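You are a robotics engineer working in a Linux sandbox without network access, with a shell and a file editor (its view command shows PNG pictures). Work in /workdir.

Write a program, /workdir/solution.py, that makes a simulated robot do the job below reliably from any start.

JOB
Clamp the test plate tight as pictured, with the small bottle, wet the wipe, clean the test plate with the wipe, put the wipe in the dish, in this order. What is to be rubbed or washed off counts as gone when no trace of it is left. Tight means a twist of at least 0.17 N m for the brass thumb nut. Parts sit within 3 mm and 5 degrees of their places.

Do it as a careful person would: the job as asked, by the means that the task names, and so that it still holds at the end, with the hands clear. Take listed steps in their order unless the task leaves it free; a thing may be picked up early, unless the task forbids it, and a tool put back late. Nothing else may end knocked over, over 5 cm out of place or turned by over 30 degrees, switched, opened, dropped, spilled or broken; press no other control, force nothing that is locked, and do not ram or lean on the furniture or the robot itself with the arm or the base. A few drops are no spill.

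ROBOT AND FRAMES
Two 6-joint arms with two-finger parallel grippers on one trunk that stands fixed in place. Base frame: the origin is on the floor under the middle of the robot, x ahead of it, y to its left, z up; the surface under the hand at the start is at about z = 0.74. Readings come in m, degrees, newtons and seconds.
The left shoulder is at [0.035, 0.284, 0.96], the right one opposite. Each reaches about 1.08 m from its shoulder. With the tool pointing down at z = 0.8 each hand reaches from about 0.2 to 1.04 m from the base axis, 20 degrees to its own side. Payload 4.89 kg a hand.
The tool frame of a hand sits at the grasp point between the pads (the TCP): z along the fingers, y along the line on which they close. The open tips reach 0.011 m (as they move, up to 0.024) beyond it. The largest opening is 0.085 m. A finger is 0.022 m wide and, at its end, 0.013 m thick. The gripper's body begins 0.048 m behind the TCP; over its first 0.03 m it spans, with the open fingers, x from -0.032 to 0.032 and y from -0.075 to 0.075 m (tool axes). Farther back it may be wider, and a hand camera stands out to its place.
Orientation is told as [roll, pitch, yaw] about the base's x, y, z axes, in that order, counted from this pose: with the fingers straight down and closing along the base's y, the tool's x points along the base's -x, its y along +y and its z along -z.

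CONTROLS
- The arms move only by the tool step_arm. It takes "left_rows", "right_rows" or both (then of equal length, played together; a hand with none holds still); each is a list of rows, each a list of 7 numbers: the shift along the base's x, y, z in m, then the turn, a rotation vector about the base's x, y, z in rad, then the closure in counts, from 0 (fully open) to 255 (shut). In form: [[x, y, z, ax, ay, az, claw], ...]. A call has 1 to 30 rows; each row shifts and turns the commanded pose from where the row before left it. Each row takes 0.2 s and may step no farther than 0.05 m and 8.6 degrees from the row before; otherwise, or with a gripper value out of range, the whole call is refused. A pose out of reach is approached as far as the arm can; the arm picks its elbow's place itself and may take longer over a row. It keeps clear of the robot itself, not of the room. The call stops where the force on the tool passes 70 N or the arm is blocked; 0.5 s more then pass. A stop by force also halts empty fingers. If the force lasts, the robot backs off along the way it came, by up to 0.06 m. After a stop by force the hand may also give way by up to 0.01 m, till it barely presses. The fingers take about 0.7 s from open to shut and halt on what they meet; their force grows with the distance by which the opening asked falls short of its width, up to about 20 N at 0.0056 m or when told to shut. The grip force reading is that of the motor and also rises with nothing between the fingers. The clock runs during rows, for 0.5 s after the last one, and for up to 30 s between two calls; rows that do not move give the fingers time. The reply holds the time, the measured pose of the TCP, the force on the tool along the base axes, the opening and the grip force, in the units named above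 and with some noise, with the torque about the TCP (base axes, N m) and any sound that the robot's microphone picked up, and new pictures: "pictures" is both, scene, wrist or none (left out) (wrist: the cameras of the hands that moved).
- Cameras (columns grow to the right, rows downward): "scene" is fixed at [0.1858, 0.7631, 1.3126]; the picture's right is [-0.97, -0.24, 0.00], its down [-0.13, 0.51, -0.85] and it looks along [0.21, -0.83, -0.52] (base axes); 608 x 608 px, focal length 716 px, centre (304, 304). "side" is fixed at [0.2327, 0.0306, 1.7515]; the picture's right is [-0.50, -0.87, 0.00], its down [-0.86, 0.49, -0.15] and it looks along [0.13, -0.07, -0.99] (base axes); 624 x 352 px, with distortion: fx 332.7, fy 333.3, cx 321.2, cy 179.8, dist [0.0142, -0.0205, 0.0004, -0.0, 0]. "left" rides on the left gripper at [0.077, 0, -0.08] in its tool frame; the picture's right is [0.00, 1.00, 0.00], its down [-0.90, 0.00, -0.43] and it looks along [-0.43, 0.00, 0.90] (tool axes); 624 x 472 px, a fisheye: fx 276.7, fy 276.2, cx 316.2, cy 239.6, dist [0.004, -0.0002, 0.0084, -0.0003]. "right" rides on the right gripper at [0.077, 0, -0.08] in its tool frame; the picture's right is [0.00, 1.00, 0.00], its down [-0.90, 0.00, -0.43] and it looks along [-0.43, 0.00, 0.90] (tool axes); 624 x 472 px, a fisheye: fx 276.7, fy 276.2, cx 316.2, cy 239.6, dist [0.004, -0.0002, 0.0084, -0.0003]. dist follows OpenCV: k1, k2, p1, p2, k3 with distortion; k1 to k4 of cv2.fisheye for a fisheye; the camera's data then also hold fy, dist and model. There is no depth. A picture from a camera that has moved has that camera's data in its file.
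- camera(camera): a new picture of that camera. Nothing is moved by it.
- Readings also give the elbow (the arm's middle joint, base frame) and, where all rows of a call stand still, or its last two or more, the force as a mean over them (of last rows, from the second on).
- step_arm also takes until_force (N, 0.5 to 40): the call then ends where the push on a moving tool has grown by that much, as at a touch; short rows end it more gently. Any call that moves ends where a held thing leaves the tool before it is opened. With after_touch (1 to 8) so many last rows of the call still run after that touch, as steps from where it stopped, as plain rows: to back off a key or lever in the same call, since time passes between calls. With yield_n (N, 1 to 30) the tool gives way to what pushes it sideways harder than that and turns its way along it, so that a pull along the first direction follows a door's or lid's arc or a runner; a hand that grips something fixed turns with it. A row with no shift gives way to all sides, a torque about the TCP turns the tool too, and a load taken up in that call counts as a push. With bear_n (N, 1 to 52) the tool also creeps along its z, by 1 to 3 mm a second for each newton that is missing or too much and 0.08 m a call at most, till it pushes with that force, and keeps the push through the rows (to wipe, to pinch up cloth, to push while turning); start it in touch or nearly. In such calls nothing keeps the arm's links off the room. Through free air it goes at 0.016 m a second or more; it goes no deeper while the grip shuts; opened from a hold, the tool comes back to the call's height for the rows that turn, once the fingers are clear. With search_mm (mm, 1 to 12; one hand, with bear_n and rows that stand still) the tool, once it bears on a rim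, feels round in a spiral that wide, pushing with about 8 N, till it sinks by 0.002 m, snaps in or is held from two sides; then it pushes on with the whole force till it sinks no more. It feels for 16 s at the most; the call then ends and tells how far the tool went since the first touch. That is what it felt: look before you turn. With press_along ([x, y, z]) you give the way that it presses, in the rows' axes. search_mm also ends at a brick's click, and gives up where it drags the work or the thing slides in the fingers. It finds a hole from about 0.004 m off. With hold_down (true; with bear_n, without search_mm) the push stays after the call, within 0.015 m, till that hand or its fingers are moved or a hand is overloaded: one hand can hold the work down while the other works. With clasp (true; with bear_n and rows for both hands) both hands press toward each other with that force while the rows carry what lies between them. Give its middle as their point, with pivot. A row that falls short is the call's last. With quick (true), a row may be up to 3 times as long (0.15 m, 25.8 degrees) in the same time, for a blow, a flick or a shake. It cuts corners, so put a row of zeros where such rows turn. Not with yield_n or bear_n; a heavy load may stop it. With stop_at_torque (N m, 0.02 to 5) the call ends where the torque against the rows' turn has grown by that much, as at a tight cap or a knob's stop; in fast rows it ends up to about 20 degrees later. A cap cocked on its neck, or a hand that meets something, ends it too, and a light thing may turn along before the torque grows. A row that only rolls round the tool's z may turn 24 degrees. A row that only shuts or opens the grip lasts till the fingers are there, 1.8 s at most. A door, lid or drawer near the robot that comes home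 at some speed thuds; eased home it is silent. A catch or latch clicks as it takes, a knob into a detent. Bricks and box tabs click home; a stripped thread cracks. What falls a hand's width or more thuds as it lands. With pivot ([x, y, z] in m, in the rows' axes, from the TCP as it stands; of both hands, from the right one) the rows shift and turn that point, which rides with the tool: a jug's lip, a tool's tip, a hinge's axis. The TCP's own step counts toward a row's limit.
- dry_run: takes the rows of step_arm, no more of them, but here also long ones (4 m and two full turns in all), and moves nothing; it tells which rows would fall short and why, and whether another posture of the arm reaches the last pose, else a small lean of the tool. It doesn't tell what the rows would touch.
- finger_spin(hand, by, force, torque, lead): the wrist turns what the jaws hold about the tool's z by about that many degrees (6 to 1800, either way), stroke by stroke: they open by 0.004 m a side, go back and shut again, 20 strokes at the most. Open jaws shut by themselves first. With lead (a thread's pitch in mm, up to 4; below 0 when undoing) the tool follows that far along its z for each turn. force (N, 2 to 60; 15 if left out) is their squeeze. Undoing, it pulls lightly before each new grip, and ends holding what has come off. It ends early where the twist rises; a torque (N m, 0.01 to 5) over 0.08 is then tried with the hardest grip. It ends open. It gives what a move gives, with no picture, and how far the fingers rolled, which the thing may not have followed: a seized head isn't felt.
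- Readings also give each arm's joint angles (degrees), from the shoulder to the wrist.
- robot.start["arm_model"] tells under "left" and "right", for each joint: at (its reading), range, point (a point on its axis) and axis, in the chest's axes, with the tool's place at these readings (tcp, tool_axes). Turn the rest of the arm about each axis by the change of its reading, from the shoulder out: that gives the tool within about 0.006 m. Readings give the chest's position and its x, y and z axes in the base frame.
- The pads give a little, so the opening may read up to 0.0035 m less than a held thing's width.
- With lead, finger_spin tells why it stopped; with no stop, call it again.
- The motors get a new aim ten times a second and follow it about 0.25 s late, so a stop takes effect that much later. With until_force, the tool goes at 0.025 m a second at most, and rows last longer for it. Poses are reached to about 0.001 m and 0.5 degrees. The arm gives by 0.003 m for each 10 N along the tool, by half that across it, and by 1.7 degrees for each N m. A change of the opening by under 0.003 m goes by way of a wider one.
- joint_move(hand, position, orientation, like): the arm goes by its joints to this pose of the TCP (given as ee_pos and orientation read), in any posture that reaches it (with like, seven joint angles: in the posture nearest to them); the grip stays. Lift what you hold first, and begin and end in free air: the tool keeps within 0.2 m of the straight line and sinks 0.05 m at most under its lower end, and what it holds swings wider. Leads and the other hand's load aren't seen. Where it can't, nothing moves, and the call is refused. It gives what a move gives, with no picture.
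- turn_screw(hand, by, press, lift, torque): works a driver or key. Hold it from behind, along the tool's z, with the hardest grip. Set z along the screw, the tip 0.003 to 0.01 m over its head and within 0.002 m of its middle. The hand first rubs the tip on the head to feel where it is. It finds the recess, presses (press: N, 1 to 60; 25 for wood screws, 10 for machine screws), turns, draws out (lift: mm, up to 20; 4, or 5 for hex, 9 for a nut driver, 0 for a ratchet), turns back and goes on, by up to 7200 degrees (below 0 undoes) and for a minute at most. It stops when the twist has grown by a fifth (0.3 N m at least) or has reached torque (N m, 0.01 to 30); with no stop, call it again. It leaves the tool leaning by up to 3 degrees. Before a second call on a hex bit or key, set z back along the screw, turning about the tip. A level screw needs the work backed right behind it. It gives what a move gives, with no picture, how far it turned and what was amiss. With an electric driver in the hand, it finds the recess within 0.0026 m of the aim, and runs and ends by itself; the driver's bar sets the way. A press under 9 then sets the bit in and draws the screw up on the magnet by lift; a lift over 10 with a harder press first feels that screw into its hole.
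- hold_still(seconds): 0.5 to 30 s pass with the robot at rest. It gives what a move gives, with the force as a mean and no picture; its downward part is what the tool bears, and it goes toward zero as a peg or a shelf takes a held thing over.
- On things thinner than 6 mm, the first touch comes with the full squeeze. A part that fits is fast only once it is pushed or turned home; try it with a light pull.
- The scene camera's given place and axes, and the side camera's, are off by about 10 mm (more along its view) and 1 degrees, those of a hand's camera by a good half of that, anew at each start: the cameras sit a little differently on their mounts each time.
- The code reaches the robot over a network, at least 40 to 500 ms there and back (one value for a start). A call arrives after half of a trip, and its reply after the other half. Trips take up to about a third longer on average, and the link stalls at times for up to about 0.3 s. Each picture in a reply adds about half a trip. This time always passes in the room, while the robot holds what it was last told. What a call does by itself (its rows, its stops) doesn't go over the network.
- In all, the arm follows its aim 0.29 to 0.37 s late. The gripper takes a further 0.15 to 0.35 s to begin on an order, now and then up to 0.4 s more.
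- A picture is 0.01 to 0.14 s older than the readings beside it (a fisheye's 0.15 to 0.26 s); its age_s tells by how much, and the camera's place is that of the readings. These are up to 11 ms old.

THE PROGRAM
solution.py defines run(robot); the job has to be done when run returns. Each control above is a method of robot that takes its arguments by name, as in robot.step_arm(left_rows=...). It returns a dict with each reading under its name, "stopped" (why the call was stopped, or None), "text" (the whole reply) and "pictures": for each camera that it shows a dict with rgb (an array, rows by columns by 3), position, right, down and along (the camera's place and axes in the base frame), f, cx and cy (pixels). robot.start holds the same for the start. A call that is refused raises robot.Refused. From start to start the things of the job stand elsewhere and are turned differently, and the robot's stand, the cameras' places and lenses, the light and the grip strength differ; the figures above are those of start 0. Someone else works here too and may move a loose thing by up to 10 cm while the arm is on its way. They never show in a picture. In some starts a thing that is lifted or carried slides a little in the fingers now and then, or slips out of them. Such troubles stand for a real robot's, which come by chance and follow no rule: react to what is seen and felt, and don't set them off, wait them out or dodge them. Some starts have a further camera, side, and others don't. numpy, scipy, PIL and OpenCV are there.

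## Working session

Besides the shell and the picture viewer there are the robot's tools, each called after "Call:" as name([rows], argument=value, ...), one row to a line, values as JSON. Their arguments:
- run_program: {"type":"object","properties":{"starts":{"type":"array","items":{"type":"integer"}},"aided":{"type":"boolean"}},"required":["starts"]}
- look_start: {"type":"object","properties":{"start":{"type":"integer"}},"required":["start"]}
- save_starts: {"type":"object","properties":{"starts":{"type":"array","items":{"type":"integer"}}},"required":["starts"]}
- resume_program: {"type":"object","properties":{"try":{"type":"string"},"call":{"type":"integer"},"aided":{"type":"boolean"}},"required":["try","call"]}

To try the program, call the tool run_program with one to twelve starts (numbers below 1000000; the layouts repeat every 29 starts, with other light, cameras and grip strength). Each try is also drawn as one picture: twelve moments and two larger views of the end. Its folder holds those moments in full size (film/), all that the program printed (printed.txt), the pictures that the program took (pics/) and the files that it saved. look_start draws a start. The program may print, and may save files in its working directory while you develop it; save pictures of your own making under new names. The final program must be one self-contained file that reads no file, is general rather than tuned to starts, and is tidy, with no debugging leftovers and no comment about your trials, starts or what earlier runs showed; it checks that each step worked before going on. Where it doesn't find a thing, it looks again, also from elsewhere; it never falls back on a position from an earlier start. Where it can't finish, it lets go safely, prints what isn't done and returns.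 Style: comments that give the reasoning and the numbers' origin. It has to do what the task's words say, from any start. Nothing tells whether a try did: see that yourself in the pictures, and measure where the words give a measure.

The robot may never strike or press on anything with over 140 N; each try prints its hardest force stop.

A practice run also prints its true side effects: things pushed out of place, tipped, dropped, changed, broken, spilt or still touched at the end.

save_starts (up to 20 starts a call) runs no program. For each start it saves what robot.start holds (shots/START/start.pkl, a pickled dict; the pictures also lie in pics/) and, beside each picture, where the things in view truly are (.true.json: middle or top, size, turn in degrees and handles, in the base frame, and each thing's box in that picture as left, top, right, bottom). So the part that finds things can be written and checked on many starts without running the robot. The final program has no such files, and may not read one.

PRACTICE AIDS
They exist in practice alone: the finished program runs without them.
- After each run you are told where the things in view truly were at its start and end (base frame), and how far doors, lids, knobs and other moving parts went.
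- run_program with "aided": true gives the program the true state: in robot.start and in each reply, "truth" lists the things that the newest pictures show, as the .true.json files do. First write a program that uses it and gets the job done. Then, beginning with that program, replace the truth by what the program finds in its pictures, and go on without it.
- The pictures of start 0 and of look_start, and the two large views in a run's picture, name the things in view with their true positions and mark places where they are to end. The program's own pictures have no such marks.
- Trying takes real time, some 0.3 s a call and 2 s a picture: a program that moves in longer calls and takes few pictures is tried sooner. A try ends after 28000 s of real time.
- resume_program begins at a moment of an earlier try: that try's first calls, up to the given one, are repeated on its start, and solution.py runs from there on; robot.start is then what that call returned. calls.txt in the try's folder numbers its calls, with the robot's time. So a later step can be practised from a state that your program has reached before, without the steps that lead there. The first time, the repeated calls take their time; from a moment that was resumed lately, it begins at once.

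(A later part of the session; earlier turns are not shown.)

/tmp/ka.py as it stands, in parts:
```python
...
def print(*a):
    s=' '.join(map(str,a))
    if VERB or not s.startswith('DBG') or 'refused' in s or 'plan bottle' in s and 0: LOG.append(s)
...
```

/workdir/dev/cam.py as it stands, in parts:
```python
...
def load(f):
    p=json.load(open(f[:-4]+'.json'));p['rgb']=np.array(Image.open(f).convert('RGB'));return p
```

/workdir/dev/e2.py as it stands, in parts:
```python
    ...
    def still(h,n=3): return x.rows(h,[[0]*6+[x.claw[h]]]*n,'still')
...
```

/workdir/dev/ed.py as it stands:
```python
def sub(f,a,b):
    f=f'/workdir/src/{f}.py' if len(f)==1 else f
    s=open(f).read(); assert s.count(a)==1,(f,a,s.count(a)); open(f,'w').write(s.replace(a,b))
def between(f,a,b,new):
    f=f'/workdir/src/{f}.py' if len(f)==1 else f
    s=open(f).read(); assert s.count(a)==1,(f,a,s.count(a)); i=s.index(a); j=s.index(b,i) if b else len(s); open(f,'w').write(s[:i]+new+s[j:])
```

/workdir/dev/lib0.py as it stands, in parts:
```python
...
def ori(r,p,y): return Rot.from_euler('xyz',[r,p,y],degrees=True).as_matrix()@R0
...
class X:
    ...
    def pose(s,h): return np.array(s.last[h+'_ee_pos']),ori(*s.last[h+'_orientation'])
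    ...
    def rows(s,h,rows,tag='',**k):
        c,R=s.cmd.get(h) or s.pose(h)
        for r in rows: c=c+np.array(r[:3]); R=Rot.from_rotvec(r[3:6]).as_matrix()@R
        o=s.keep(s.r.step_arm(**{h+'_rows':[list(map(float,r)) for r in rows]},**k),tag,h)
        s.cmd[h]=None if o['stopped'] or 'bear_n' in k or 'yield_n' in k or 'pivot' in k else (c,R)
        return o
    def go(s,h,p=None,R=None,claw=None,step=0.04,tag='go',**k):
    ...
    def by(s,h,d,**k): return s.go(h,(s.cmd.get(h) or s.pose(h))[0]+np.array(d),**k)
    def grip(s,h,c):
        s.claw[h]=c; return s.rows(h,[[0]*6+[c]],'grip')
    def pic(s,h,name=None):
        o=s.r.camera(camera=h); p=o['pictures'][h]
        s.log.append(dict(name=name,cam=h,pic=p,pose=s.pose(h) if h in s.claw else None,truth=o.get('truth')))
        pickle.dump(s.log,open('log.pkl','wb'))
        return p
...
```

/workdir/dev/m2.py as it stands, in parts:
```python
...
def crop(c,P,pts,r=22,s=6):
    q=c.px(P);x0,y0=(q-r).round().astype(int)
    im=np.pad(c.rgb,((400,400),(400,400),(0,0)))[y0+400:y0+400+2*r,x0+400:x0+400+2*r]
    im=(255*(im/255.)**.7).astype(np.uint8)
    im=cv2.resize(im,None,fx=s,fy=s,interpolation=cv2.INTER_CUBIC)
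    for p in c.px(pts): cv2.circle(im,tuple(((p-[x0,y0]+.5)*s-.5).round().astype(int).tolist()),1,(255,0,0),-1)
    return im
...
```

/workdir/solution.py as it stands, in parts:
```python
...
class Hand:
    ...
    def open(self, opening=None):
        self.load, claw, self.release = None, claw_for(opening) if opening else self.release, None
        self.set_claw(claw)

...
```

```bash
cd /workdir; cat dev/lib0.py; cat dev/mont.py; grep -E "true|truly|wipe|bottle|dish" runs/041_start13/printed.txt | tail -5 | cut -c1-200; grep -E "find|calibrate" runs/041_start13/dbg.txt | tail -14 | cut -c1-120; sed -n 88,96p runs/041_start13/dbg.txt | cut -c1-150
```

```text
import numpy as np, cv2, pickle, time
from scipy.spatial.transform import Rotation as Rot
R0=np.diag([-1.,1.,-1.])
def ori(r,p,y): return Rot.from_euler('xyz',[r,p,y],degrees=True).as_matrix()@R0
def rpy(R): return Rot.from_matrix(R@R0).as_euler('xyz',degrees=True)
class X:
    def __init__(s,robot):
        s.r=robot; s.last=robot.start; s.claw={'left':0,'right':0}; s.log=[]; s.cmd={}
        if 'left_ee_pos' not in s.last: s.last=robot.hold_still(seconds=0.5)
    def pose(s,h): return np.array(s.last[h+'_ee_pos']),ori(*s.last[h+'_orientation'])
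    def keep(s,o,tag='',h=None):
        if tag in('still','go') and not o.get('stopped') and 'sound' not in o['text']: h=None
        if 'left_ee_pos' in o or 'right_ee_pos' in o: s.last={**s.last,**o}
        if h: print(tag,'t',o.get('time'),o.get(h+'_ee_pos'),o.get(h+'_orientation'),'F',o.get(h+'_ft_force'),'T',o.get(h+'_wrist_torque'),'op',o.get(h+'_opening'),o.get(h+'_finger_force'),'stop',(o.get('stopped') or '')[:200],[l for l in o['text'].split('\n') if not l.startswith(('left_','right_','time','chest','truth','left joints','right joints','stopped'))])
        return o
    def rows(s,h,rows,tag='',**k):
        c,R=s.cmd.get(h) or s.pose(h)
        for r in rows: c=c+np.array(r[:3]); R=Rot.from_rotvec(r[3:6]).as_matrix()@R
        o=s.keep(s.r.step_arm(**{h+'_rows':[list(map(float,r)) for r in rows]},**k),tag,h)
        s.cmd[h]=None if o['stopped'] or 'bear_n' in k or 'yield_n' in k or 'pivot' in k else (c,R)
        return o
    def go(s,h,p=None,R=None,claw=None,step=0.04,tag='go',**k):
        p0,Rc=s.cmd.get(h) or s.pose(h)
        if claw is not None: s.claw[h]=claw
        d=np.zeros(3) if p is None else np.array(p)-p0
        w=np.zeros(3) if R is None else Rot.from_matrix(R@Rc.T).as_rotvec()
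        n=int(max(1,np.ceil(np.linalg.norm(d)/step),np.ceil(np.linalg.norm(w)/0.14)))
        rows=[[*(d/n),*(w/n),s.claw[h]]]*n
        while rows:
            o=s.rows(h,rows[:30],tag,**k); rows=rows[30:]
            if o['stopped']: break
        return o
    def by(s,h,d,**k): return s.go(h,(s.cmd.get(h) or s.pose(h))[0]+np.array(d),**k)
    def grip(s,h,c):
        s.claw[h]=c; return s.rows(h,[[0]*6+[c]],'grip')
    def pic(s,h,name=None):
        o=s.r.camera(camera=h); p=o['pictures'][h]
        s.log.append(dict(name=name,cam=h,pic=p,pose=s.pose(h) if h in s.claw else None,truth=o.get('truth')))
        pickle.dump(s.log,open('log.pkl','wb'))
        return p
def _still(s,h,n=1): return s.rows(h,[[0]*6+[s.claw[h]]]*n,'still')
X.still=_still
def _fine(s,h,p,R,tol=0.0002,tries=6):
    s.go(h,p,R); s.still(h)
    for i in range(tries):
        p0,Rc=s.pose(h); d=np.array(p)-p0; w=Rot.from_matrix(R@Rc.T).as_rotvec()
        if np.linalg.norm(d[:2])<tol and abs(d[2])<0.0006 and np.linalg.norm(w)<0.003: break
        s.rows(h,[[*d,*w,s.claw[h]],[0]*6+[s.claw[h]],[0]*6+[s.claw[h]]],'fine')
X.fine=_fine
def _truth(s,name,h='left',near=None):
    s.pic(h); t=[t for t in s.log[-1]['truth'] if t['name']==name]
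    if near is not None: t.sort(key=lambda t:np.hypot(*(np.array(t['centre'][:2])-near)))
    print('truth',name,t[0]['centre'],t[0].get('yaw'),t[0].get('tilt')); return t[0]
X.truth=_truth
def uv(yaw): a=np.radians(yaw); return np.array([np.cos(a),np.sin(a),0]),np.array([-np.sin(a),np.cos(a),0])
import sys,glob
from PIL import Image
def mont(files,out,cols=3,scale=1):
    ims=[Image.open(f).convert('RGB') if isinstance(f,str) else Image.fromarray(f) for f in files]
    ims=[i.resize((int(i.width*scale),int(i.height*scale)),Image.LANCZOS) for i in ims]
    w=max(i.width for i in ims);h=max(i.height for i in ims)
    W=Image.new('RGB',(w*min(cols,len(ims)),h*((len(ims)+cols-1)//cols)))
    for k,i in enumerate(ims): W.paste(i,((k%cols)*w,(k//cols)*h))
    W.save(out)
if __name__=='__main__':
    d=sys.argv[1]; fs=sorted(glob.glob(d+'/pics/*.png'))
    sel=eval('fs['+sys.argv[2]+']') if ':' in sys.argv[2] else [fs[int(i)] for i in sys.argv[2].split(',')]
    print(len(fs),[f.split('/')[-1] for f in sel])
    mont(sel,sys.argv[5] if len(sys.argv)>5 else '/workdir/pics/m.png',int(sys.argv[3]) if len(sys.argv)>3 else 3,float(sys.argv[4]) if len(sys.argv)>4 else 1)
[202 827s] Trouble: the fingers have missed the wipe
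[212 864s] Trouble: the fingers have missed the wipe
[222 938s] Trouble: the fingers have missed the wipe
[242 1010s] Trouble: the fingers have missed the wipe
[244 1016s] Not done: clean the plate; put the wipe in the dish
[13 p7 24s] DBG find bottle merit 0.78 [  0.5881  -0.2859   0.74   -35.7794  -0.    ]
[19 p10 37s] DBG calibrate right q=0.99 base [ 0.4522 -0.0497  0.74    0.1358 -0.    ] bias [0.43 0.35]
[30 p15 59s] DBG calibrate left q=0.95 base [ 0.4521 -0.0493  0.74   -0.06   -0.    ] bias [ 1.15 -0.26]
[36 p18 72s] DBG calibrate left q=0.96 base [ 0.452  -0.0495  0.74   -0.0336 -0.    ] bias [ 1.12 -0.31]
[36 p18 72s] DBG find bottle merit 0.82 [  0.5872  -0.2866   0.74   -32.0336  -0.    ]
[36 p18 72s] DBG find red bar merit 0.83 [  0.6442   0.1863   0.74   108.4039  -0.    ]
[36 p18 72s] DBG find plate merit 0.81 [  0.4368   0.222    0.74   -91.2741  -0.    ]
[36 p18 72s] DBG find dish merit 0.85 [ 0.6263 -0.1634  0.74   84.0247 -0.    ]
[36 p18 72s] DBG find wipe merit 0.85 [ 0.402  -0.26    0.74    7.9918 -0.    ]
[36 p18 72s] DBG find silver bar merit 0.78 [ 0.5547  0.2613  0.74   83.2221 -0.    ]
[36 p18 72s] DBG find nut merit 0.94 [ 0.5845 -0.0523  0.74   -0.0336 -0.    ]
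[36 p18 72s] DBG find nut merit 0.91 [ 0.6419  0.0397  0.74   -0.0336 -0.    ]
[54 p25 134s] DBG find silver bar merit 0.73 [ 0.4904  0.2455  0.74   95.3947 -0.    ]
[57 p26 139s] DBG find silver bar merit 0.79 [  0.4624   0.2371   0.74   101.339   -0.    ]
[165 p56 720s] DBG cover 0.95151997 256
[167 p56 727s] DBG squeeze 122 10.6 22.1
[168 p56 728s] DBG squeeze 124 13.1 22.1
[175 p57 747s] DBG check bottle q=0.87 moved [ 1.  -2.6  0. ] 4.00
[178 p58 757s] DBG check wipe q=0.97 moved [-0.5 -0.2  0. ] 0.09
[178 p58 757s] DBG shades from above left [0.99 1.01 1.04 1.11 1.13]
[179 p58 757s] DBG plan wipe left pick [ 0.402 -0.26   0.752  7.957 -0.   ] put [ 0.447  0.033  0.781 89.966 -0.   ] open 0.085
[184 p61 766s] DBG check wipe q=0.97 moved [ 0.2 -0.1  0. ] -0.01
[185 p62 768s] DBG check wipe q=0.97 moved [0.5 0.4 0. ] 0.01
```

```bash
cd /workdir; for e in 10 12 13; do echo "--- e$e"; cut -c1-240 dev/e$e.py; done; for r in 012 013 014 015 016; do echo "== $r"; grep -E "^pinch|^grip|^up" runs/${r}_start3/printed.txt | cut -c1-170 | head -8; done
```

```text
--- e10
def run(robot):
    x=X(robot); h='right'; x.claw[h]=116
    p,R=x.pose(h); noz=(np.array([0.524,-0.283,0.993])-p)@R; ax=R[2,:]
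    print(x.pose('left')[0],x.last['left_orientation'],x.last['left_joint angles'])
    def to(n,R,tag='to'):
        p0,Rc=x.cmd.get(h) or x.pose(h); n0=p0+Rc@noz; w=Rot.from_matrix(R@Rc.T).as_rotvec()
        k=int(max(1,np.ceil(np.linalg.norm(w)/.13),np.ceil(np.linalg.norm(n-n0)/.03))); rows=[]
        for i in range(1,k+1):
            Ri=Rot.from_rotvec(w*i/k).as_matrix()@Rc; pi=n0+(n-n0)*i/k-Ri@noz; rows.append([*(pi-p0),*(w/k),x.claw[h]]); p0=pi
        x.rows(h,rows,tag); print(x.last['right_joint angles'])
    W=np.array([.302,-.26,0])
    def look():
        x.keep(robot.hold_still(seconds=1.5),'hold',h); print(x.last['right_mean force']); x.pic('left'); print([t for t in x.log[-1]['truth'] if t['name']=='wipe' or t['name'] not in('test plate','head clamp bar','tail clamp bar','brass th
    to(np.array([.45,-.26,1.0]),ori(0,-30,90))
    to(np.array([.35,-.26,.95]),ori(0,0,90))
    to(W+[0,0,.87],ori(0,30,90))
    x.go('left',R=ori(0,0,0),tag='l'); x.go('left',[.58,.0,.95],ori(0,0,-80),tag='l'); x.go('left',[0.48,-0.21,0.85],ori(0,-20,-160),tag='l')
    look()
    to(W+[0,0,.80],ori(0,60,90)); look()
    to(W+[0,0,.79],ori(0,80,90)); look()
    for c in(120,126,140,255):
        x.grip(h,c); look()
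    x.grip(h,116); look(); x.pic(h); x.pic('scene')
--- e12
C0=110; BN=8
def run(robot):
    x=X(robot); h='right'
    def w(): print([t for t in x.log[-1]['truth'] if t['name'] in('wipe',)])
    x.go(h,[.33,-.26,1.0],ori(0,0,98),claw=C0); x.go(h,[.302,-.26,.80]); x.pic(h); w(); x.go(h,[.302,-.26,.772]); robot.hold_still(seconds=25); x.pic(h); w(); x.by(h,[0,0,-.02],until_force=3,tag='down'); x.pic(h)
    x.rows(h,[[0]*6+[C0]]*5,'press',bear_n=BN); x.pic(h); w()
    for c in (190,255):
        x.rows(h,[[0]*6+[c]]*5,'pinch',bear_n=BN); x.claw[h]=255; x.pic(h); w()
    x.by(h,[0,0,.04],tag='up'); x.still(h,5); x.pic(h); w()
--- e13
def run(robot):
    x=X(robot); h='right'
    def w(): x.pic(h); t=[t for t in x.log[-1]['truth'] if t['name'] in('wipe',)]; print('   ',t[0]['centre'],t[0]['top_z'],t[0]['corners'])
    x.go(h,[.302,-.26,.80],ori(0,0,98),claw=0); x.go(h,[.302,-.26,.758]); x.by(h,[0,0,-.02],until_force=3,tag='down'); w()
    x.rows(h,[[0]*6+[c] for c in (20,40,60,80,100,120,140,160,180,180,180)],'pinch',bear_n=3); x.claw[h]=180; w()
    x.by(h,[0,0,.004],tag='up'); w()
    x.by(h,[0,0,.004],tag='up'); w()
    x.by(h,[0,0,.01],tag='up'); w()
    x.by(h,[0,0,.02],tag='up'); x.still(h,10); w()
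== 012
grip t 316.2 [0.2891, -0.0493, 0.7853] [0.0, -0.1, 90.3] F [0.4, -0.6, 0.6] T [0.01, -0.04, 0.0] op 0.0321 0.0 stop  []
grip t 318.9 [0.2885, -0.0492, 0.8639] [0.0, -0.1, 90.2] F [-0.5, -0.1, 0.4] T [0.01, -0.01, 0.04] op 0.0851 0.1 stop  []
grip t 333.7 [0.5241, -0.2879, 0.8273] [-0.2, -60.0, 90.1] F [0.0, 0.0, -0.3] T [-0.01, 0.01, -0.03] op 0.0532 0.1 stop  []
grip t 335.3 [0.5241, -0.2879, 0.8273] [-0.2, -60.0, 90.1] F [0.2, 0.2, 0.1] T [0.02, -0.04, 0.02] op 0.0496 0.2 stop  []
grip t 337.0 [0.5241, -0.2879, 0.8273] [-0.2, -60.0, 90.1] F [-0.5, -0.6, 0.4] T [0.0, -0.01, -0.02] op 0.0497 0.0 stop  []
grip t 338.6 [0.5241, -0.2879, 0.8273] [-0.2, -60.0, 90.1] F [0.0, -0.3, -0.2] T [-0.01, 0.01, -0.01] op 0.0489 5.0 stop  []
grip t 339.8 [0.5242, -0.2879, 0.8273] [-0.2, -60.0, 90.0] F [1.5, -0.5, 0.5] T [-0.01, 0.01, -0.01] op 0.0489 12.0 stop  []
== 013
grip t 368.6 [0.3504, -0.2337, 0.8737] [59.5, 9.3, -5.0] F [0.0, 0.8, -1.4] T [0.0, -0.01, -0.03] op 0.0488 16.8 stop  []
grip t 372.4 [0.3504, -0.2336, 0.8734] [59.5, 9.2, -5.0] F [0.9, 0.7, -1.8] T [-0.07, 0.03, 0.01] op 0.0488 25.4 stop  []
grip t 376.2 [0.3504, -0.2335, 0.8739] [59.5, 9.2, -5.0] F [-0.4, -0.3, -1.2] T [-0.01, -0.03, 0.01] op 0.0488 41.6 stop  []
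grip t 380.1 [0.3504, -0.2335, 0.8735] [59.9, 9.1, -4.9] F [-0.1, -0.7, -1.4] T [0.0, -0.03, 0.0] op 0.0488 10.9 stop  []
== 014
grip t 371.0 [0.3033, -0.2985, 0.8443] [-0.1, 80.3, 90.2] F [0.3, -0.1, -1.5] T [-0.01, 0.0, -0.01] op 0.0488 16.7 stop  []
grip t 374.8 [0.3033, -0.2986, 0.8451] [-0.1, 80.3, 90.2] F [0.0, -1.2, -1.5] T [0.01, -0.03, -0.03] op 0.0488 24.5 stop  []
grip t 378.7 [0.3033, -0.2986, 0.8449] [-0.1, 80.3, 90.2] F [-0.6, -0.4, -1.2] T [0.01, 0.0, 0.01] op 0.0488 41.4 stop  []
grip t 381.8 [0.3033, -0.2986, 0.8449] [-0.1, 80.3, 90.2] F [1.0, -0.3, -1.7] T [-0.04, 0.01, 0.01] op 0.0488 41.6 stop  []
grip t 385.6 [0.3033, -0.2986, 0.8447] [-0.1, 80.3, 90.2] F [0.0, -0.6, -1.7] T [0.02, 0.01, -0.01] op 0.0488 10.5 stop  []
== 015
grip t 365.9 [0.3029, -0.3105, 0.8325] [1.6, 80.2, 92.0] F [0.3, -0.5, -1.3] T [0.02, -0.01, -0.02] op 0.0482 11.1 stop  []
grip t 369.1 [0.3029, -0.3105, 0.8325] [1.6, 80.2, 92.0] F [-0.7, -0.1, -2.1] T [-0.02, 0.02, -0.02] op 0.0482 10.5 stop  []
grip t 372.4 [0.3029, -0.3105, 0.8325] [1.6, 80.2, 92.0] F [0.1, -0.2, -2.1] T [-0.04, 0.01, 0.03] op 0.0482 10.6 stop  []
grip t 376.4 [0.3029, -0.3105, 0.8323] [1.7, 80.2, 92.0] F [-0.1, 0.2, -1.7] T [0.01, -0.02, 0.0] op 0.0482 13.1 stop  []
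grip t 384.8 [0.3029, -0.3105, 0.8326] [1.7, 80.2, 92.0] F [0.2, -0.2, -2.0] T [-0.01, 0.01, -0.01] op 0.0482 9.1 stop  []
grip t 407.3 [0.5243, -0.2874, 0.8331] [0.1, -60.0, 89.7] F [-0.6, -1.1, -0.9] T [-0.01, 0.04, 0.03] op 0.0854 0.0 stop  []
== 016
pinch t 430.6 [0.303, -0.2591, 0.7676] [0.1, 0.2, 7.7] F [0.1, -0.8, 5.1] T [0.01, -0.02, 0.02] op 0.0001 34.5 stop  []
up t 431.8 [0.3025, -0.2597, 0.8063] [0.2, 0.1, 7.7] F [0.1, 0.1, 0.3] T [0.02, 0.0, 0.0] op 0.0001 34.5 stop  []
```

```bash
cd /workdir; cat > dev/p_head.py <<'E'

def tipd(o): return np.interp(o,[0.025,0.035,0.052,0.07,0.085],[0.024,0.0232,0.0208,0.0165,0.011])
def cl(o): return int(round(np.interp(o,[0,0.018,0.035,0.052,0.085],[255,200,150,100,0])))
W=np.array([.402,-.26]); h='left'
def setup(robot,yaw=-82,claw=0):
    x=X(robot); x.claw[h]=claw
    x.go(h,[*x.pose(h)[0][:2],1.0]); x.go(h,[*W,1.0],ori(0,0,0)); x.go(h,[*W,.86],ori(0,0,yaw))
    x.go('right',[.42,-.55,1.0],ori(0,-30,90)); x.go('right',[.42,-.48,.86],ori(0,-60,90)); x.go('right',[.415,-.385,.805],ori(0,-60,98))
    return x
def w(x,tag=''):
    x.pic('right',tag); t=[t for t in x.log[-1]['truth'] if t['name']=='wipe']; L=x.last
    print('  >',tag,L['time'],'tipz %.1f'%((L['left_ee_pos'][2]-tipd(L['left_opening'])-.74)*1e3),'op',L['left_opening'],L['left_finger_force'],'F',L['left_ft_force'],t and (t[0]['centre'],t[0]['top_z']),(L.get('stopped') or '')[:70])
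X.keep=lambda s,o,tag='',h=None: (setattr(s,'last',{**s.last,**o}) if 'left_ee_pos' in o or 'right_ee_pos' in o else None, o.get('stopped') and 'as much' not in o['stopped'] and print('   stop',tag,o['stopped'][:90]), o)[2]
E
cat > dev/p1.py <<'E'
def run(robot):
    x=setup(robot,claw=cl(.05))
    x.go(h,[*W,.775]); x.by(h,[0,0,-.025],until_force=2,step=.001); w(x,'down')
    x.rows(h,[[0]*6+[cl(.05)]]*5,bear_n=6); w(x,'press')
    for o in (.04,.03,.02,.01,0):
        x.rows(h,[[0]*6+[cl(o)]]*3,bear_n=6); x.claw[h]=cl(o); w(x,'pinch')
    x.by(h,[0,0,.01]); w(x,'up'); x.by(h,[0,0,.02]); w(x,'up'); x.still(h,30); w(x,'wait')
E
cat dev/lib0.py dev/p_head.py dev/p1.py > solution.py
cat > dev/pm.py <<'E'
import sys,glob,pickle,numpy as np
from PIL import Image,ImageDraw
run=sorted(glob.glob('/workdir/runs/*'))[-1] if len(sys.argv)<2 or sys.argv[1]=='-' else '/workdir/runs/'+sys.argv[1]
L=pickle.load(open(run+'/log.pkl','rb'))
box=eval(sys.argv[2]) if len(sys.argv)>2 else (192,110,432,290)
I=[]
for k,e in enumerate(L):
    im=Image.fromarray(e['pic']['rgb']); im=im.crop(box) if e['cam']=='right' else im.crop((132,130,492,400))
    im=im.resize((320,240),Image.LANCZOS); ImageDraw.Draw(im).text((3,3),f"{k} {e['name']}",fill=(255,0,0)); I.append(np.array(im))
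while len(I)%4: I.append(0*I[0])
Image.fromarray(np.vstack([np.hstack(I[i:i+4]) for i in range(0,len(I),4)])).save('/workdir/pics/m.png')
E
```

```text
(no output)
```

Call:
resume_program(try="041_start13", call=178, aided=true)

```text
start 13: the program ran to its end; ended at 612 s after 27 calls; force stops 0; side effects: none; picture: runs/042_start13/film.png
truly, at the start (base frame, m): test plate middle [0.437, 0.221, 0.749], turned -91.0 degrees; head clamp bar middle [0.555, 0.261, 0.746], turned -97.0 degrees; tail clamp bar middle [0.644, 0.185, 0.747], turned -72.0 degrees; brass thumb nut middle [0.641, 0.039, 0.747], turned 179.0 degrees; brass thumb nut middle [0.584, -0.053, 0.747], turned -96.0 degrees; small bottle middle [0.586, -0.286, 0.813], turned -124.0 degrees; wipe middle [0.402, -0.26, 0.743]; waste top [0.626, -0.164, 0.744], turned -96.0 degrees; small bottle flip lid middle [0.612, -0.303, 0.902], turned to 130.0 degrees (shut 0.0, open 140.0); small bottle cap middle [0.586, -0.286, 0.88], turned -124.0 degrees; dish middle [0.626, -0.164, 0.751], turned -96.0 degrees; keeper cap middle [0.502, 0.59, 0.874], turned -90.0 degrees; scrap tray middle [0.502, 0.455, 0.757], turned -90.0 degrees; leaflet middle [0.84, 0.085, 0.873], turned -87.0 degrees; light switch rocker middle [0.996, -0.42, 1.143], turned to 7.0 degrees (shut -7.0, open 7.0); gum pipe middle [0.502, 0.695, 0.853], turned -90.0 degrees
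truly, at the end (base frame, m): test plate middle [0.452, -0.05, 0.765], turned -90.0 degrees; head clamp bar middle [0.507, -0.051, 0.763], turned 90.0 degrees; tail clamp bar middle [0.644, 0.185, 0.747], turned -72.0 degrees; brass thumb nut middle [0.641, 0.039, 0.747], turned 179.0 degrees; brass thumb nut middle [0.506, 0.01, 0.777], turned 54.0 degrees; small bottle middle [0.585, -0.286, 0.813], turned -125.0 degrees; wipe middle [0.403, -0.259, 0.742]; waste top [0.626, -0.164, 0.744], turned -96.0 degrees; small bottle cap middle [0.585, -0.286, 0.88], turned -125.0 degrees; small bottle flip lid middle [0.61, -0.304, 0.902], turned to 130.1 degrees (shut 0.0, open 140.0); dish middle [0.626, -0.164, 0.751], turned -96.0 degrees
truly, parts that move: small bottle flip lid turns from 0 (shut) to 140 (open) degrees: 130 at the start, 130 to 130.1 on the way, 130.1 at the end; light switch rocker turns from -7 (shut) to 7 (open) degrees: 7 at the start, 7 to 7 on the way, 7 at the end
  > down 584.0 tipz 3.8 op 0.0493 0.1 F [-0.2, -0.2, 1.6] ([0.402, -0.26, 0.742], 0.743) stopped in row 13 (left hand): the force on the tool changed by as muc
  > press 586.1 tipz 3.2 op 0.0499 0.9 F [-0.7, 0.7, 5.4] ([0.402, -0.26, 0.742], 0.743) 
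  > pinch 588.2 tipz 3.0 op 0.0403 1.5 F [-0.6, -1.8, 6.3] ([0.402, -0.26, 0.742], 0.743) 
  > pinch 590.6 tipz 2.8 op 0.0288 1.1 F [1.1, 0.0, 6.0] ([0.402, -0.26, 0.742], 0.743) 
  > pinch 592.8 tipz 3.3 op 0.019 1.2 F [0.6, -1.0, 5.1] ([0.402, -0.26, 0.742], 0.743) 
  > pinch 594.9 tipz 3.5 op 0.01 2.5 F [-0.2, 0.1, 7.0] ([0.402, -0.26, 0.742], 0.743) 
  > pinch 601.5 tipz 3.6 op 0.0004 2.0 F [-0.2, -1.0, 6.3] ([0.402, -0.26, 0.742], 0.743) 
  > up 602.8 tipz 9.4 op 0.0 0.1 F [-0.3, 0.5, -0.4] ([0.403, -0.259, 0.742], 0.743) 
  > up 604.1 tipz 30.6 op 0.0 0.0 F [-0.7, -0.2, 0.3] ([0.403, -0.259, 0.742], 0.743) 
  > wait 611.3 tipz 30.4 op 0.0 0.1 F [0.3, 0.3, -0.3] ([0.403, -0.259, 0.742], 0.743)
```

```bash
cd /workdir; wc -l runs/042_start13/calls.txt runs/041_start13/calls.txt; head -3 runs/042_start13/calls.txt; sed -n '176,182p' runs/042_start13/calls.txt; grep -n -E "^1[0-3][0-9] " runs/041_start13/calls.txt | awk 'NR%4==0'; grep -E "nut|red bar" runs/041_start13/dbg.txt | cut -c1-110 | tail -24; python3 dev/pm.py
```

```text
 205 runs/042_start13/calls.txt
 244 runs/041_start13/calls.txt
 449 total
1 3.0 s step_arm
2 5.6 s step_arm
3 8.4 s step_arm
176 560.7 s step_arm
177 560.9 s dry_run
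178 566.2 s step_arm
179 568.0 s step_arm
180 569.8 s step_arm
181 572.9 s step_arm
182 576.1 s step_arm
103:103 432.8 s step_arm
107:107 440.1 s step_arm
111:111 451.0 s step_arm
115:115 504.4 s step_arm
119:119 617.9 s finger_spin
123:123 623.5 s dry_run
127:127 634.6 s step_arm
131:131 643.0 s step_arm
135:135 649.2 s step_arm
139:139 657.4 s step_arm
[88 p34 210s] DBG hold nut q=0.94 reach 0.003 [  0.9   0.  -29.9] [164.87  -0.05] roll -0.19 op 0.0247 f 22.1
[89 p35 217s] DBG hold nut q=0.94 reach 0.003 [  0.5   1.2 -29.9] [164.87  -0.05] roll -0.19 op 0.0247 f 22.2
[91 p35 220s] DBG thread nut try 0 touched True sunk 0.1 at [ 0.88 -0.39  7.31] yaw 0.33 F [-1.2, 4.4, 0.4]
[93 p36 270s] DBG nut q=0.97 [-0.07  0.11  4.44]
[96 p37 346s] DBG nut q=0.97 [-0.11  0.15  1.24]
[99 p38 422s] DBG nut q=0.97 [-0.11  0.05  0.26]
[102 p38 425s] DBG plan nut left pick [  0.642   0.04    0.77  179.966  -0.   ] put [  0.506  -0.11    0.806 -
[103 p39 433s] DBG check nut q=0.72 moved [-0.6 -0.4  0. ] 0.00
[104 p40 435s] DBG check nut q=0.97 moved [-0.2 -0.1  0. ] 0.00
[109 p41 444s] DBG hold nut q=0.93 reach 0.003 [ -0.4  -0.2 -28.5] [179.67  -0.3 ] roll 0.10 op 0.0245 f 22.1
[110 p42 450s] DBG hold nut q=0.93 reach 0.003 [ -1.4   0.5 -28.5] [179.67  -0.3 ] roll 0.10 op 0.0245 f 22.3
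[112 p42 453s] DBG thread nut try 0 touched True sunk 0.8 at [ 0.2  -0.02  6.6 ] yaw 0.43 F [-0.1, 0.6, -0.3]
[114 p43 503s] DBG nut q=0.97 [-0.05  0.08  4.23]
[117 p44 578s] DBG nut q=0.97 [-0.05  0.05  1.67]
[120 p45 620s] DBG nut q=0.97 [-0.09  0.02  0.47]
[123 p45 623s] DBG plan red bar left pick [  0.651   0.167   0.768 108.404  -0.   ] put [ 0.389 -0.069  0.785 
[124 p46 629s] DBG check red bar q=0.95 moved [-0.9  0.5  0. ] -0.06
[125 p47 631s] DBG check red bar q=0.95 moved [0.2 0.3 0. ] 0.03
[130 p48 640s] DBG hold red bar q=0.91 reach 0.003 [ 20.   -0.1 -27.7] [-0.19  0.  ] roll -0.11 op 0.0177 f 21
[131 p49 643s] DBG hold red bar q=0.91 reach 0.003 [ 19.9   0.4 -27. ] [-0.24 -0.19] roll -0.12 op 0.0177 f 21
[134 p49 648s] DBG thread red bar try 0 touched True sunk -0.6 at [ 0.22  0.12 11.52] yaw -0.00 F [-1.3, -1.2,
[135 p50 649s] DBG hold red bar q=0.91 reach 0.003 [ 20.   -0.1 -26.8] [-0.13 -0.17] roll -0.11 op 0.0177 f 22
[137 p50 654s] DBG thread red bar try 1 touched True sunk 8.9 at [-0.29  0.03  2.04] yaw 0.20 F [-0.2, 0.0, -2
[146 p51 671s] DBG check red bar q=0.95 moved [-0.4  0.1  0. ] 0.12
```

View /workdir/pics/m.png

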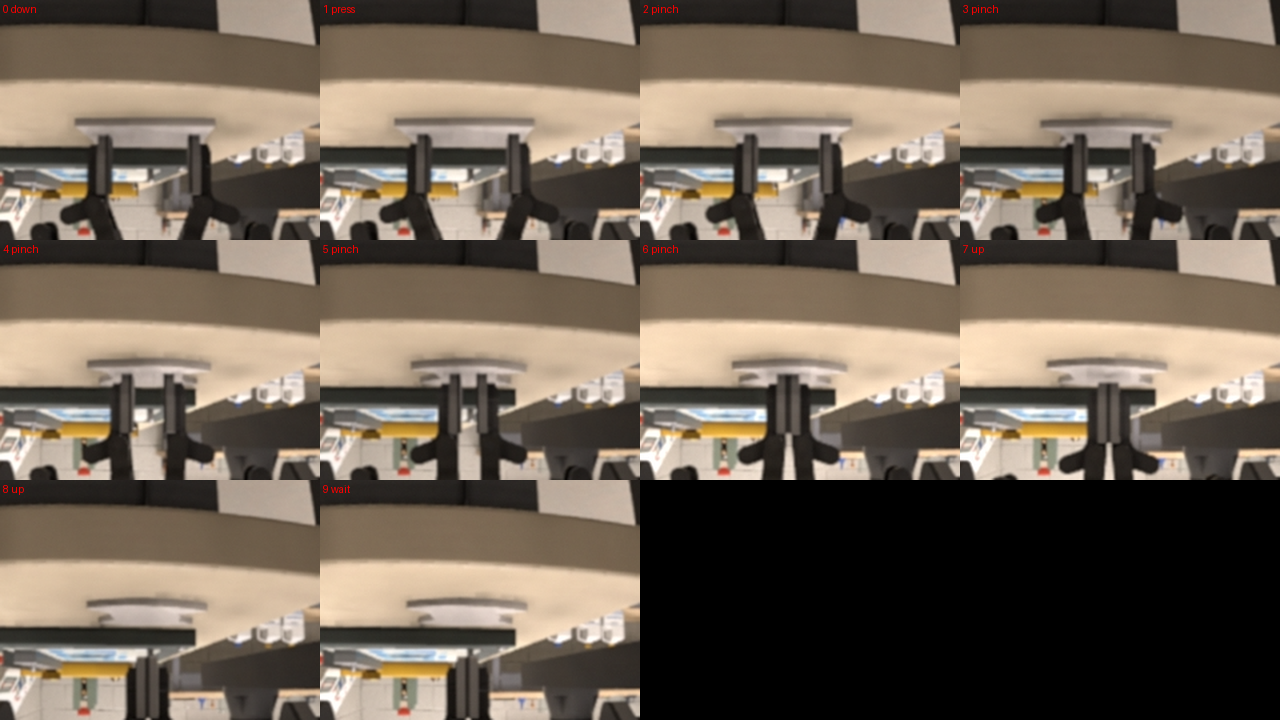

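```bash
cd /workdir; sed -i 's/im=im.crop(box) if e\[.cam.\]==.right. else/im=im.crop(box).rotate(180) if e["cam"]=="right" else/; s/(192,110,432,290)/(232,150,392,270)/' dev/pm.py
cat > dev/p1.py <<'E'
def run(robot):
    x=setup(robot,claw=0)
    x.go(h,[*W,.765]); x.by(h,[0,0,-.025],until_force=2,step=.001); w(x,'down')
    x.rows(h,[[0]*6+[0]]*5,bear_n=4); w(x,'press')
    for o in (.07,.055,.04,.03,.022):
        x.rows(h,[[0]*6+[cl(o)]]*3,bear_n=4); x.claw[h]=cl(o); w(x,'pinch')
    x.by(h,[0,0,.01]); w(x,'up'); x.still(h,10); w(x,'wait'); x.still(h,30); w(x,'wait')
    for o in (.017,.012,0):
        x.grip(h,cl(o)); w(x,'tighter'); x.still(h,30); w(x,'wait')
E
cat dev/lib0.py dev/p_head.py dev/p1.py > solution.py
```

```text
(no output)
```

Call:
resume_program(try="041_start13", call=178, aided=true)

```text
start 13: the program ran to its end; ended at 639 s after 39 calls; force stops 0; side effects: pc pad is still touched; picture: runs/043_start13/film.png
truly, at the start (base frame, m): test plate middle [0.437, 0.221, 0.749], turned -91.0 degrees; head clamp bar middle [0.555, 0.261, 0.746], turned -97.0 degrees; tail clamp bar middle [0.644, 0.185, 0.747], turned -72.0 degrees; brass thumb nut middle [0.641, 0.039, 0.747], turned 179.0 degrees; brass thumb nut middle [0.584, -0.053, 0.747], turned -96.0 degrees; small bottle middle [0.586, -0.286, 0.813], turned -124.0 degrees; wipe middle [0.402, -0.26, 0.743]; waste top [0.626, -0.164, 0.744], turned -96.0 degrees; small bottle flip lid middle [0.612, -0.303, 0.902], turned to 130.0 degrees (shut 0.0, open 140.0); small bottle cap middle [0.586, -0.286, 0.88], turned -124.0 degrees; dish middle [0.626, -0.164, 0.751], turned -96.0 degrees; keeper cap middle [0.502, 0.59, 0.874], turned -90.0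 degrees; scrap tray middle [0.502, 0.455, 0.757], turned -90.0 degrees; leaflet middle [0.84, 0.085, 0.873], turned -87.0 degrees; light switch rocker middle [0.996, -0.42, 1.143], turned to 7.0 degrees (shut -7.0, open 7.0); gum pipe middle [0.502, 0.695, 0.853], turned -90.0 degrees
truly, at the end (base frame, m): test plate middle [0.452, -0.05, 0.765], turned -90.0 degrees; head clamp bar middle [0.507, -0.051, 0.763], turned 90.0 degrees; tail clamp bar middle [0.644, 0.185, 0.747], turned -72.0 degrees; brass thumb nut middle [0.641, 0.039, 0.747], turned 179.0 degrees; brass thumb nut middle [0.506, 0.01, 0.777], turned 54.0 degrees; small bottle middle [0.585, -0.286, 0.813], turned -125.0 degrees; wipe middle [0.401, -0.26, 0.75]; waste top [0.626, -0.164, 0.744], turned -96.0 degrees; small bottle cap middle [0.585, -0.286, 0.88], turned -125.0 degrees; small bottle flip lid middle [0.61, -0.304, 0.902], turned to 130.1 degrees (shut 0.0, open 140.0); dish middle [0.626, -0.164, 0.751], turned -96.0 degrees
truly, parts that move: small bottle flip lid turns from 0 (shut) to 140 (open) degrees: 130 at the start, 130 to 130.1 on the way, 130.1 at the end; light switch rocker turns from -7 (shut) to 7 (open) degrees: 7 at the start, 7 to 7 on the way, 7 at the end
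  > down 585.0 tipz -0.2 op 0.0853 0.0 F [0.4, -0.1, 0.3] ([0.402, -0.26, 0.742], 0.743) stopped in row 17 (left hand): the force on the tool changed by as muc
  > press 587.1 tipz -0.2 op 0.0853 0.1 F [-0.2, 1.7, 4.5] ([0.402, -0.26, 0.742], 0.743) 
  > pinch 589.5 tipz -0.3 op 0.0696 0.3 F [0.9, -1.7, 3.7] ([0.402, -0.26, 0.742], 0.745) 
  > pinch 592.0 tipz -0.2 op 0.0527 2.4 F [-0.8, -1.7, 4.7] ([0.401, -0.26, 0.742], 0.743) 
  > pinch 594.2 tipz -0.1 op 0.0396 1.5 F [1.1, -2.6, 4.9] ([0.401, -0.26, 0.742], 0.743) 
  > pinch 596.4 tipz -0.2 op 0.0301 1.6 F [0.5, 0.0, 3.1] ([0.401, -0.26, 0.742], 0.743) 
  > pinch 599.2 tipz -0.1 op 0.0236 2.5 F [-0.2, 1.4, 2.4] ([0.401, -0.26, 0.742], 0.743) 
  > up 600.5 tipz 7.9 op 0.0236 2.4 F [0.0, -0.2, 0.0] ([0.401, -0.259, 0.75], 0.751) 
  > wait 603.6 tipz 7.9 op 0.0236 2.7 F [-0.4, -1.0, -0.3] ([0.401, -0.26, 0.75], 0.75) 
  > wait 610.8 tipz 7.9 op 0.0236 2.2 F [-0.4, 0.2, -0.9] ([0.401, -0.26, 0.75], 0.75) 
  > tighter 612.5 tipz 7.9 op 0.0194 6.3 F [-0.1, -0.6, -0.1] ([0.401, -0.26, 0.75], 0.75) 
  > wait 619.7 tipz 7.9 op 0.0194 6.0 F [-0.7, -0.4, 0.4] ([0.401, -0.26, 0.75], 0.75) 
  > tighter 622.1 tipz 7.9 op 0.0164 12.0 F [-0.3, 1.1, 0.1] ([0.401, -0.26, 0.75], 0.75) 
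  > wait 629.2 tipz 7.9 op 0.0164 12.3 F [-0.3, 0.8, -0.6] ([0.401, -0.26, 0.75], 0.75) 
  > tighter 631.7 tipz 7.9 op 0.0143 21.6 F [0.5, 0.5, 0.0] ([0.401, -0.26, 0.75], 0.75) 
  > wait 638.9 tipz 7.9 op 0.0143 21.5 F [0.1, -0.4, -0.4] ([0.401, -0.26, 0.75], 0.75)
```

```bash
cd /workdir; python3 dev/pm.py
```

```text
(no output)
```

View /workdir/pics/m.png

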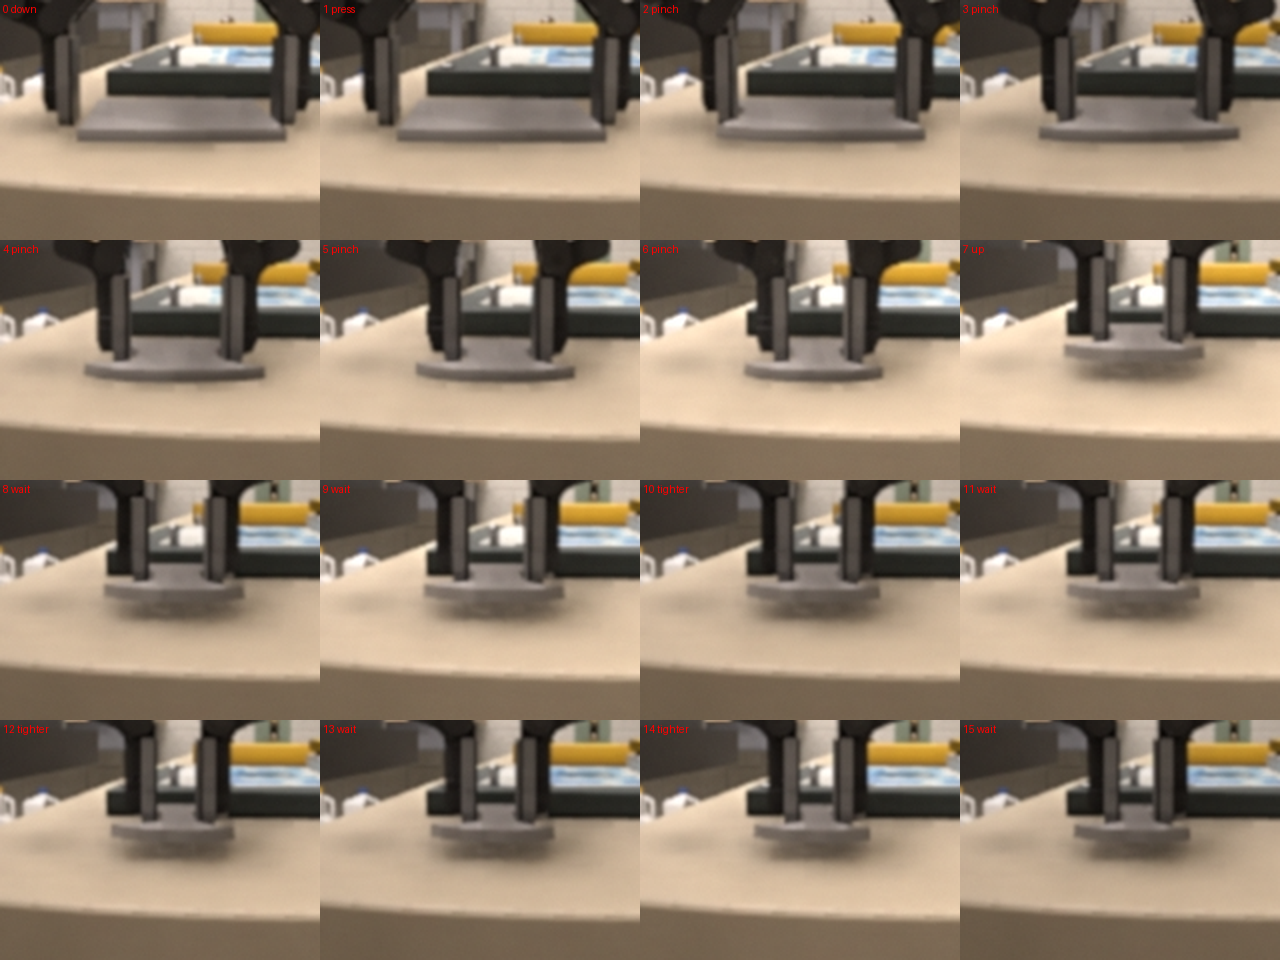

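```bash
cd /workdir; cat > dev/p1.py <<'E'
def tour(x,step):
    x.by(h,[0,0,.06],step=step); w(x,'up')
    x.by(h,[0,.1,0],step=step); x.by(h,[0,-.1,0],step=step); w(x,'y')
    x.by(h,[-.07,0,0],step=step); x.by(h,[.07,0,0],step=step); w(x,'x')
    x.go(h,R=ori(0,0,-20)); x.go(h,R=ori(0,0,-82)); w(x,'turn')
    x.by(h,[0,0,-.06],step=step)
def run(robot):
    x=setup(robot,claw=0)
    x.go(h,[*W,.765]); x.by(h,[0,0,-.025],until_force=2,step=.001)
    x.rows(h,[[0]*6+[0]]*3+[[0]*6+[cl(o)] for o in np.linspace(.085,.022,18)]+[[0]*6+[cl(.022)]]*3,bear_n=4); x.claw[h]=cl(.022); w(x,'pinch')
    x.by(h,[0,0,.02],step=.008); w(x,'up')
    for o in (.022,.016,0):
        x.grip(h,cl(o)); tour(x,.02)
E
cat dev/lib0.py dev/p_head.py dev/p1.py > solution.py
```

```text
(no output)
```

Call:
resume_program(try="041_start13", call=178, aided=true)

```text
start 13: the program ran to its end; ended at 647 s after 51 calls; force stops 0; side effects: none; picture: runs/044_start13/film.png
truly, at the start (base frame, m): test plate middle [0.437, 0.221, 0.749], turned -91.0 degrees; head clamp bar middle [0.555, 0.261, 0.746], turned -97.0 degrees; tail clamp bar middle [0.644, 0.185, 0.747], turned -72.0 degrees; brass thumb nut middle [0.641, 0.039, 0.747], turned 179.0 degrees; brass thumb nut middle [0.584, -0.053, 0.747], turned -96.0 degrees; small bottle middle [0.586, -0.286, 0.813], turned -124.0 degrees; wipe middle [0.402, -0.26, 0.743]; waste top [0.626, -0.164, 0.744], turned -96.0 degrees; small bottle flip lid middle [0.612, -0.303, 0.902], turned to 130.0 degrees (shut 0.0, open 140.0); small bottle cap middle [0.586, -0.286, 0.88], turned -124.0 degrees; dish middle [0.626, -0.164, 0.751], turned -96.0 degrees; keeper cap middle [0.502, 0.59, 0.874], turned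 -90.0 degrees; scrap tray middle [0.502, 0.455, 0.757], turned -90.0 degrees; leaflet middle [0.84, 0.085, 0.873], turned -87.0 degrees; light switch rocker middle [0.996, -0.42, 1.143], turned to 7.0 degrees (shut -7.0, open 7.0); gum pipe middle [0.502, 0.695, 0.853], turned -90.0 degrees
truly, at the end (base frame, m): test plate middle [0.452, -0.05, 0.765], turned -90.0 degrees; head clamp bar middle [0.507, -0.051, 0.763], turned 90.0 degrees; tail clamp bar middle [0.644, 0.185, 0.747], turned -72.0 degrees; brass thumb nut middle [0.641, 0.039, 0.747], turned 179.0 degrees; brass thumb nut middle [0.506, 0.01, 0.777], turned 54.0 degrees; small bottle middle [0.585, -0.286, 0.813], turned -125.0 degrees; wipe middle [0.425, -0.247, 0.742]; waste top [0.626, -0.164, 0.744], turned -96.0 degrees; small bottle cap middle [0.585, -0.286, 0.88], turned -125.0 degrees; small bottle flip lid middle [0.61, -0.304, 0.902], turned to 130.1 degrees (shut 0.0, open 140.0); dish middle [0.626, -0.164, 0.751], turned -96.0 degrees
truly, parts that move: small bottle flip lid turns from 0 (shut) to 140 (open) degrees: 130 at the start, 130 to 130.1 on the way, 130.1 at the end; light switch rocker turns from -7 (shut) to 7 (open) degrees: 7 at the start, 7 to 7 on the way, 7 at the end
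   stop  stopped in row 21 (left hand): the held thing left the tool; the commanded pose is now the
  > pinch 592.2 tipz 0.0 op 0.0236 3.8 F [1.0, 0.2, 1.1] ([0.401, -0.259, 0.742], 0.743) stopped in row 21 (left hand): the held thing left the tool; the comma
  > up 594.0 tipz 20.0 op 0.0236 2.8 F [0.6, -0.2, 0.1] ([0.401, -0.261, 0.762], 0.762) 
  > up 596.8 tipz 80.3 op 0.0236 3.2 F [0.2, 0.3, -1.3] ([0.401, -0.261, 0.822], 0.823) 
  > y 600.8 tipz 79.6 op 0.0236 2.6 F [0.1, 0.0, 1.5] ([0.401, -0.26, 0.822], 0.822) 
  > x 604.4 tipz 80.2 op 0.0236 3.4 F [-0.3, 0.4, 0.2] ([0.399, -0.26, 0.822], 0.823) 
   stop go stopped in row 8 (left hand): the held thing left the tool; the commanded pose is now the 
  > turn 609.5 tipz 80.1 op 0.022 0.1 F [0.3, 0.4, -0.6] ([0.425, -0.247, 0.742], 0.745) 
  > up 614.7 tipz 79.5 op 0.0159 0.1 F [-0.9, -0.3, 1.1] ([0.425, -0.247, 0.742], 0.745) 
  > y 618.7 tipz 79.4 op 0.0159 0.1 F [0.0, -0.5, 0.5] ([0.425, -0.247, 0.742], 0.745) 
  > x 622.3 tipz 79.5 op 0.0159 0.1 F [0.8, -0.1, 0.0] ([0.425, -0.247, 0.742], 0.745) 
  > turn 627.5 tipz 79.7 op 0.0159 0.2 F [0.4, 0.8, 0.4] ([0.425, -0.247, 0.742], 0.745) 
  > up 632.2 tipz 79.8 op 0.0001 17.4 F [0.1, 0.8, -0.2] ([0.425, -0.247, 0.742], 0.745) 
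  > y 636.2 tipz 80.0 op 0.0001 18.4 F [0.5, -0.1, -0.2] ([0.425, -0.247, 0.742], 0.745) 
  > x 639.8 tipz 80.9 op 0.0001 17.6 F [0.8, 0.2, -0.2] ([0.425, -0.247, 0.742], 0.745) 
  > turn 645.0 tipz 80.2 op 0.0001 17.8 F [-0.6, -0.3, 0.4] ([0.425, -0.247, 0.742], 0.745)
```

```bash
cd /workdir; cat > dev/p1.py <<'E'
def run(robot):
    x=setup(robot,claw=0)
    x.go(h,[*W,.765]); x.by(h,[0,0,-.025],until_force=2,step=.001)
    x.rows(h,[[0]*6+[0]]*3+[[0]*6+[cl(o)] for o in np.linspace(.085,.022,18)]+[[0]*6+[cl(.022)]]*3,bear_n=4); x.claw[h]=cl(.022); w(x,'pinch')
    x.by(h,[0,0,.02],step=.008); w(x,'up')
    for d,n in ((1,15),(1,15),(-2,15),(-2,15),(4,15),(-4,15),(8,2),(8,2),(8,2),(-8,6)):
        x.rows(h,[[0]*5+[np.radians(d),x.claw[h]]]*n); w(x,f'turn {d}x{n}')
        print('      ',[t['corners'] for t in x.log[-1]['truth'] if t['name']=='wipe'])
E
cat dev/lib0.py dev/p_head.py dev/p1.py > solution.py
```

```text
(no output)
```

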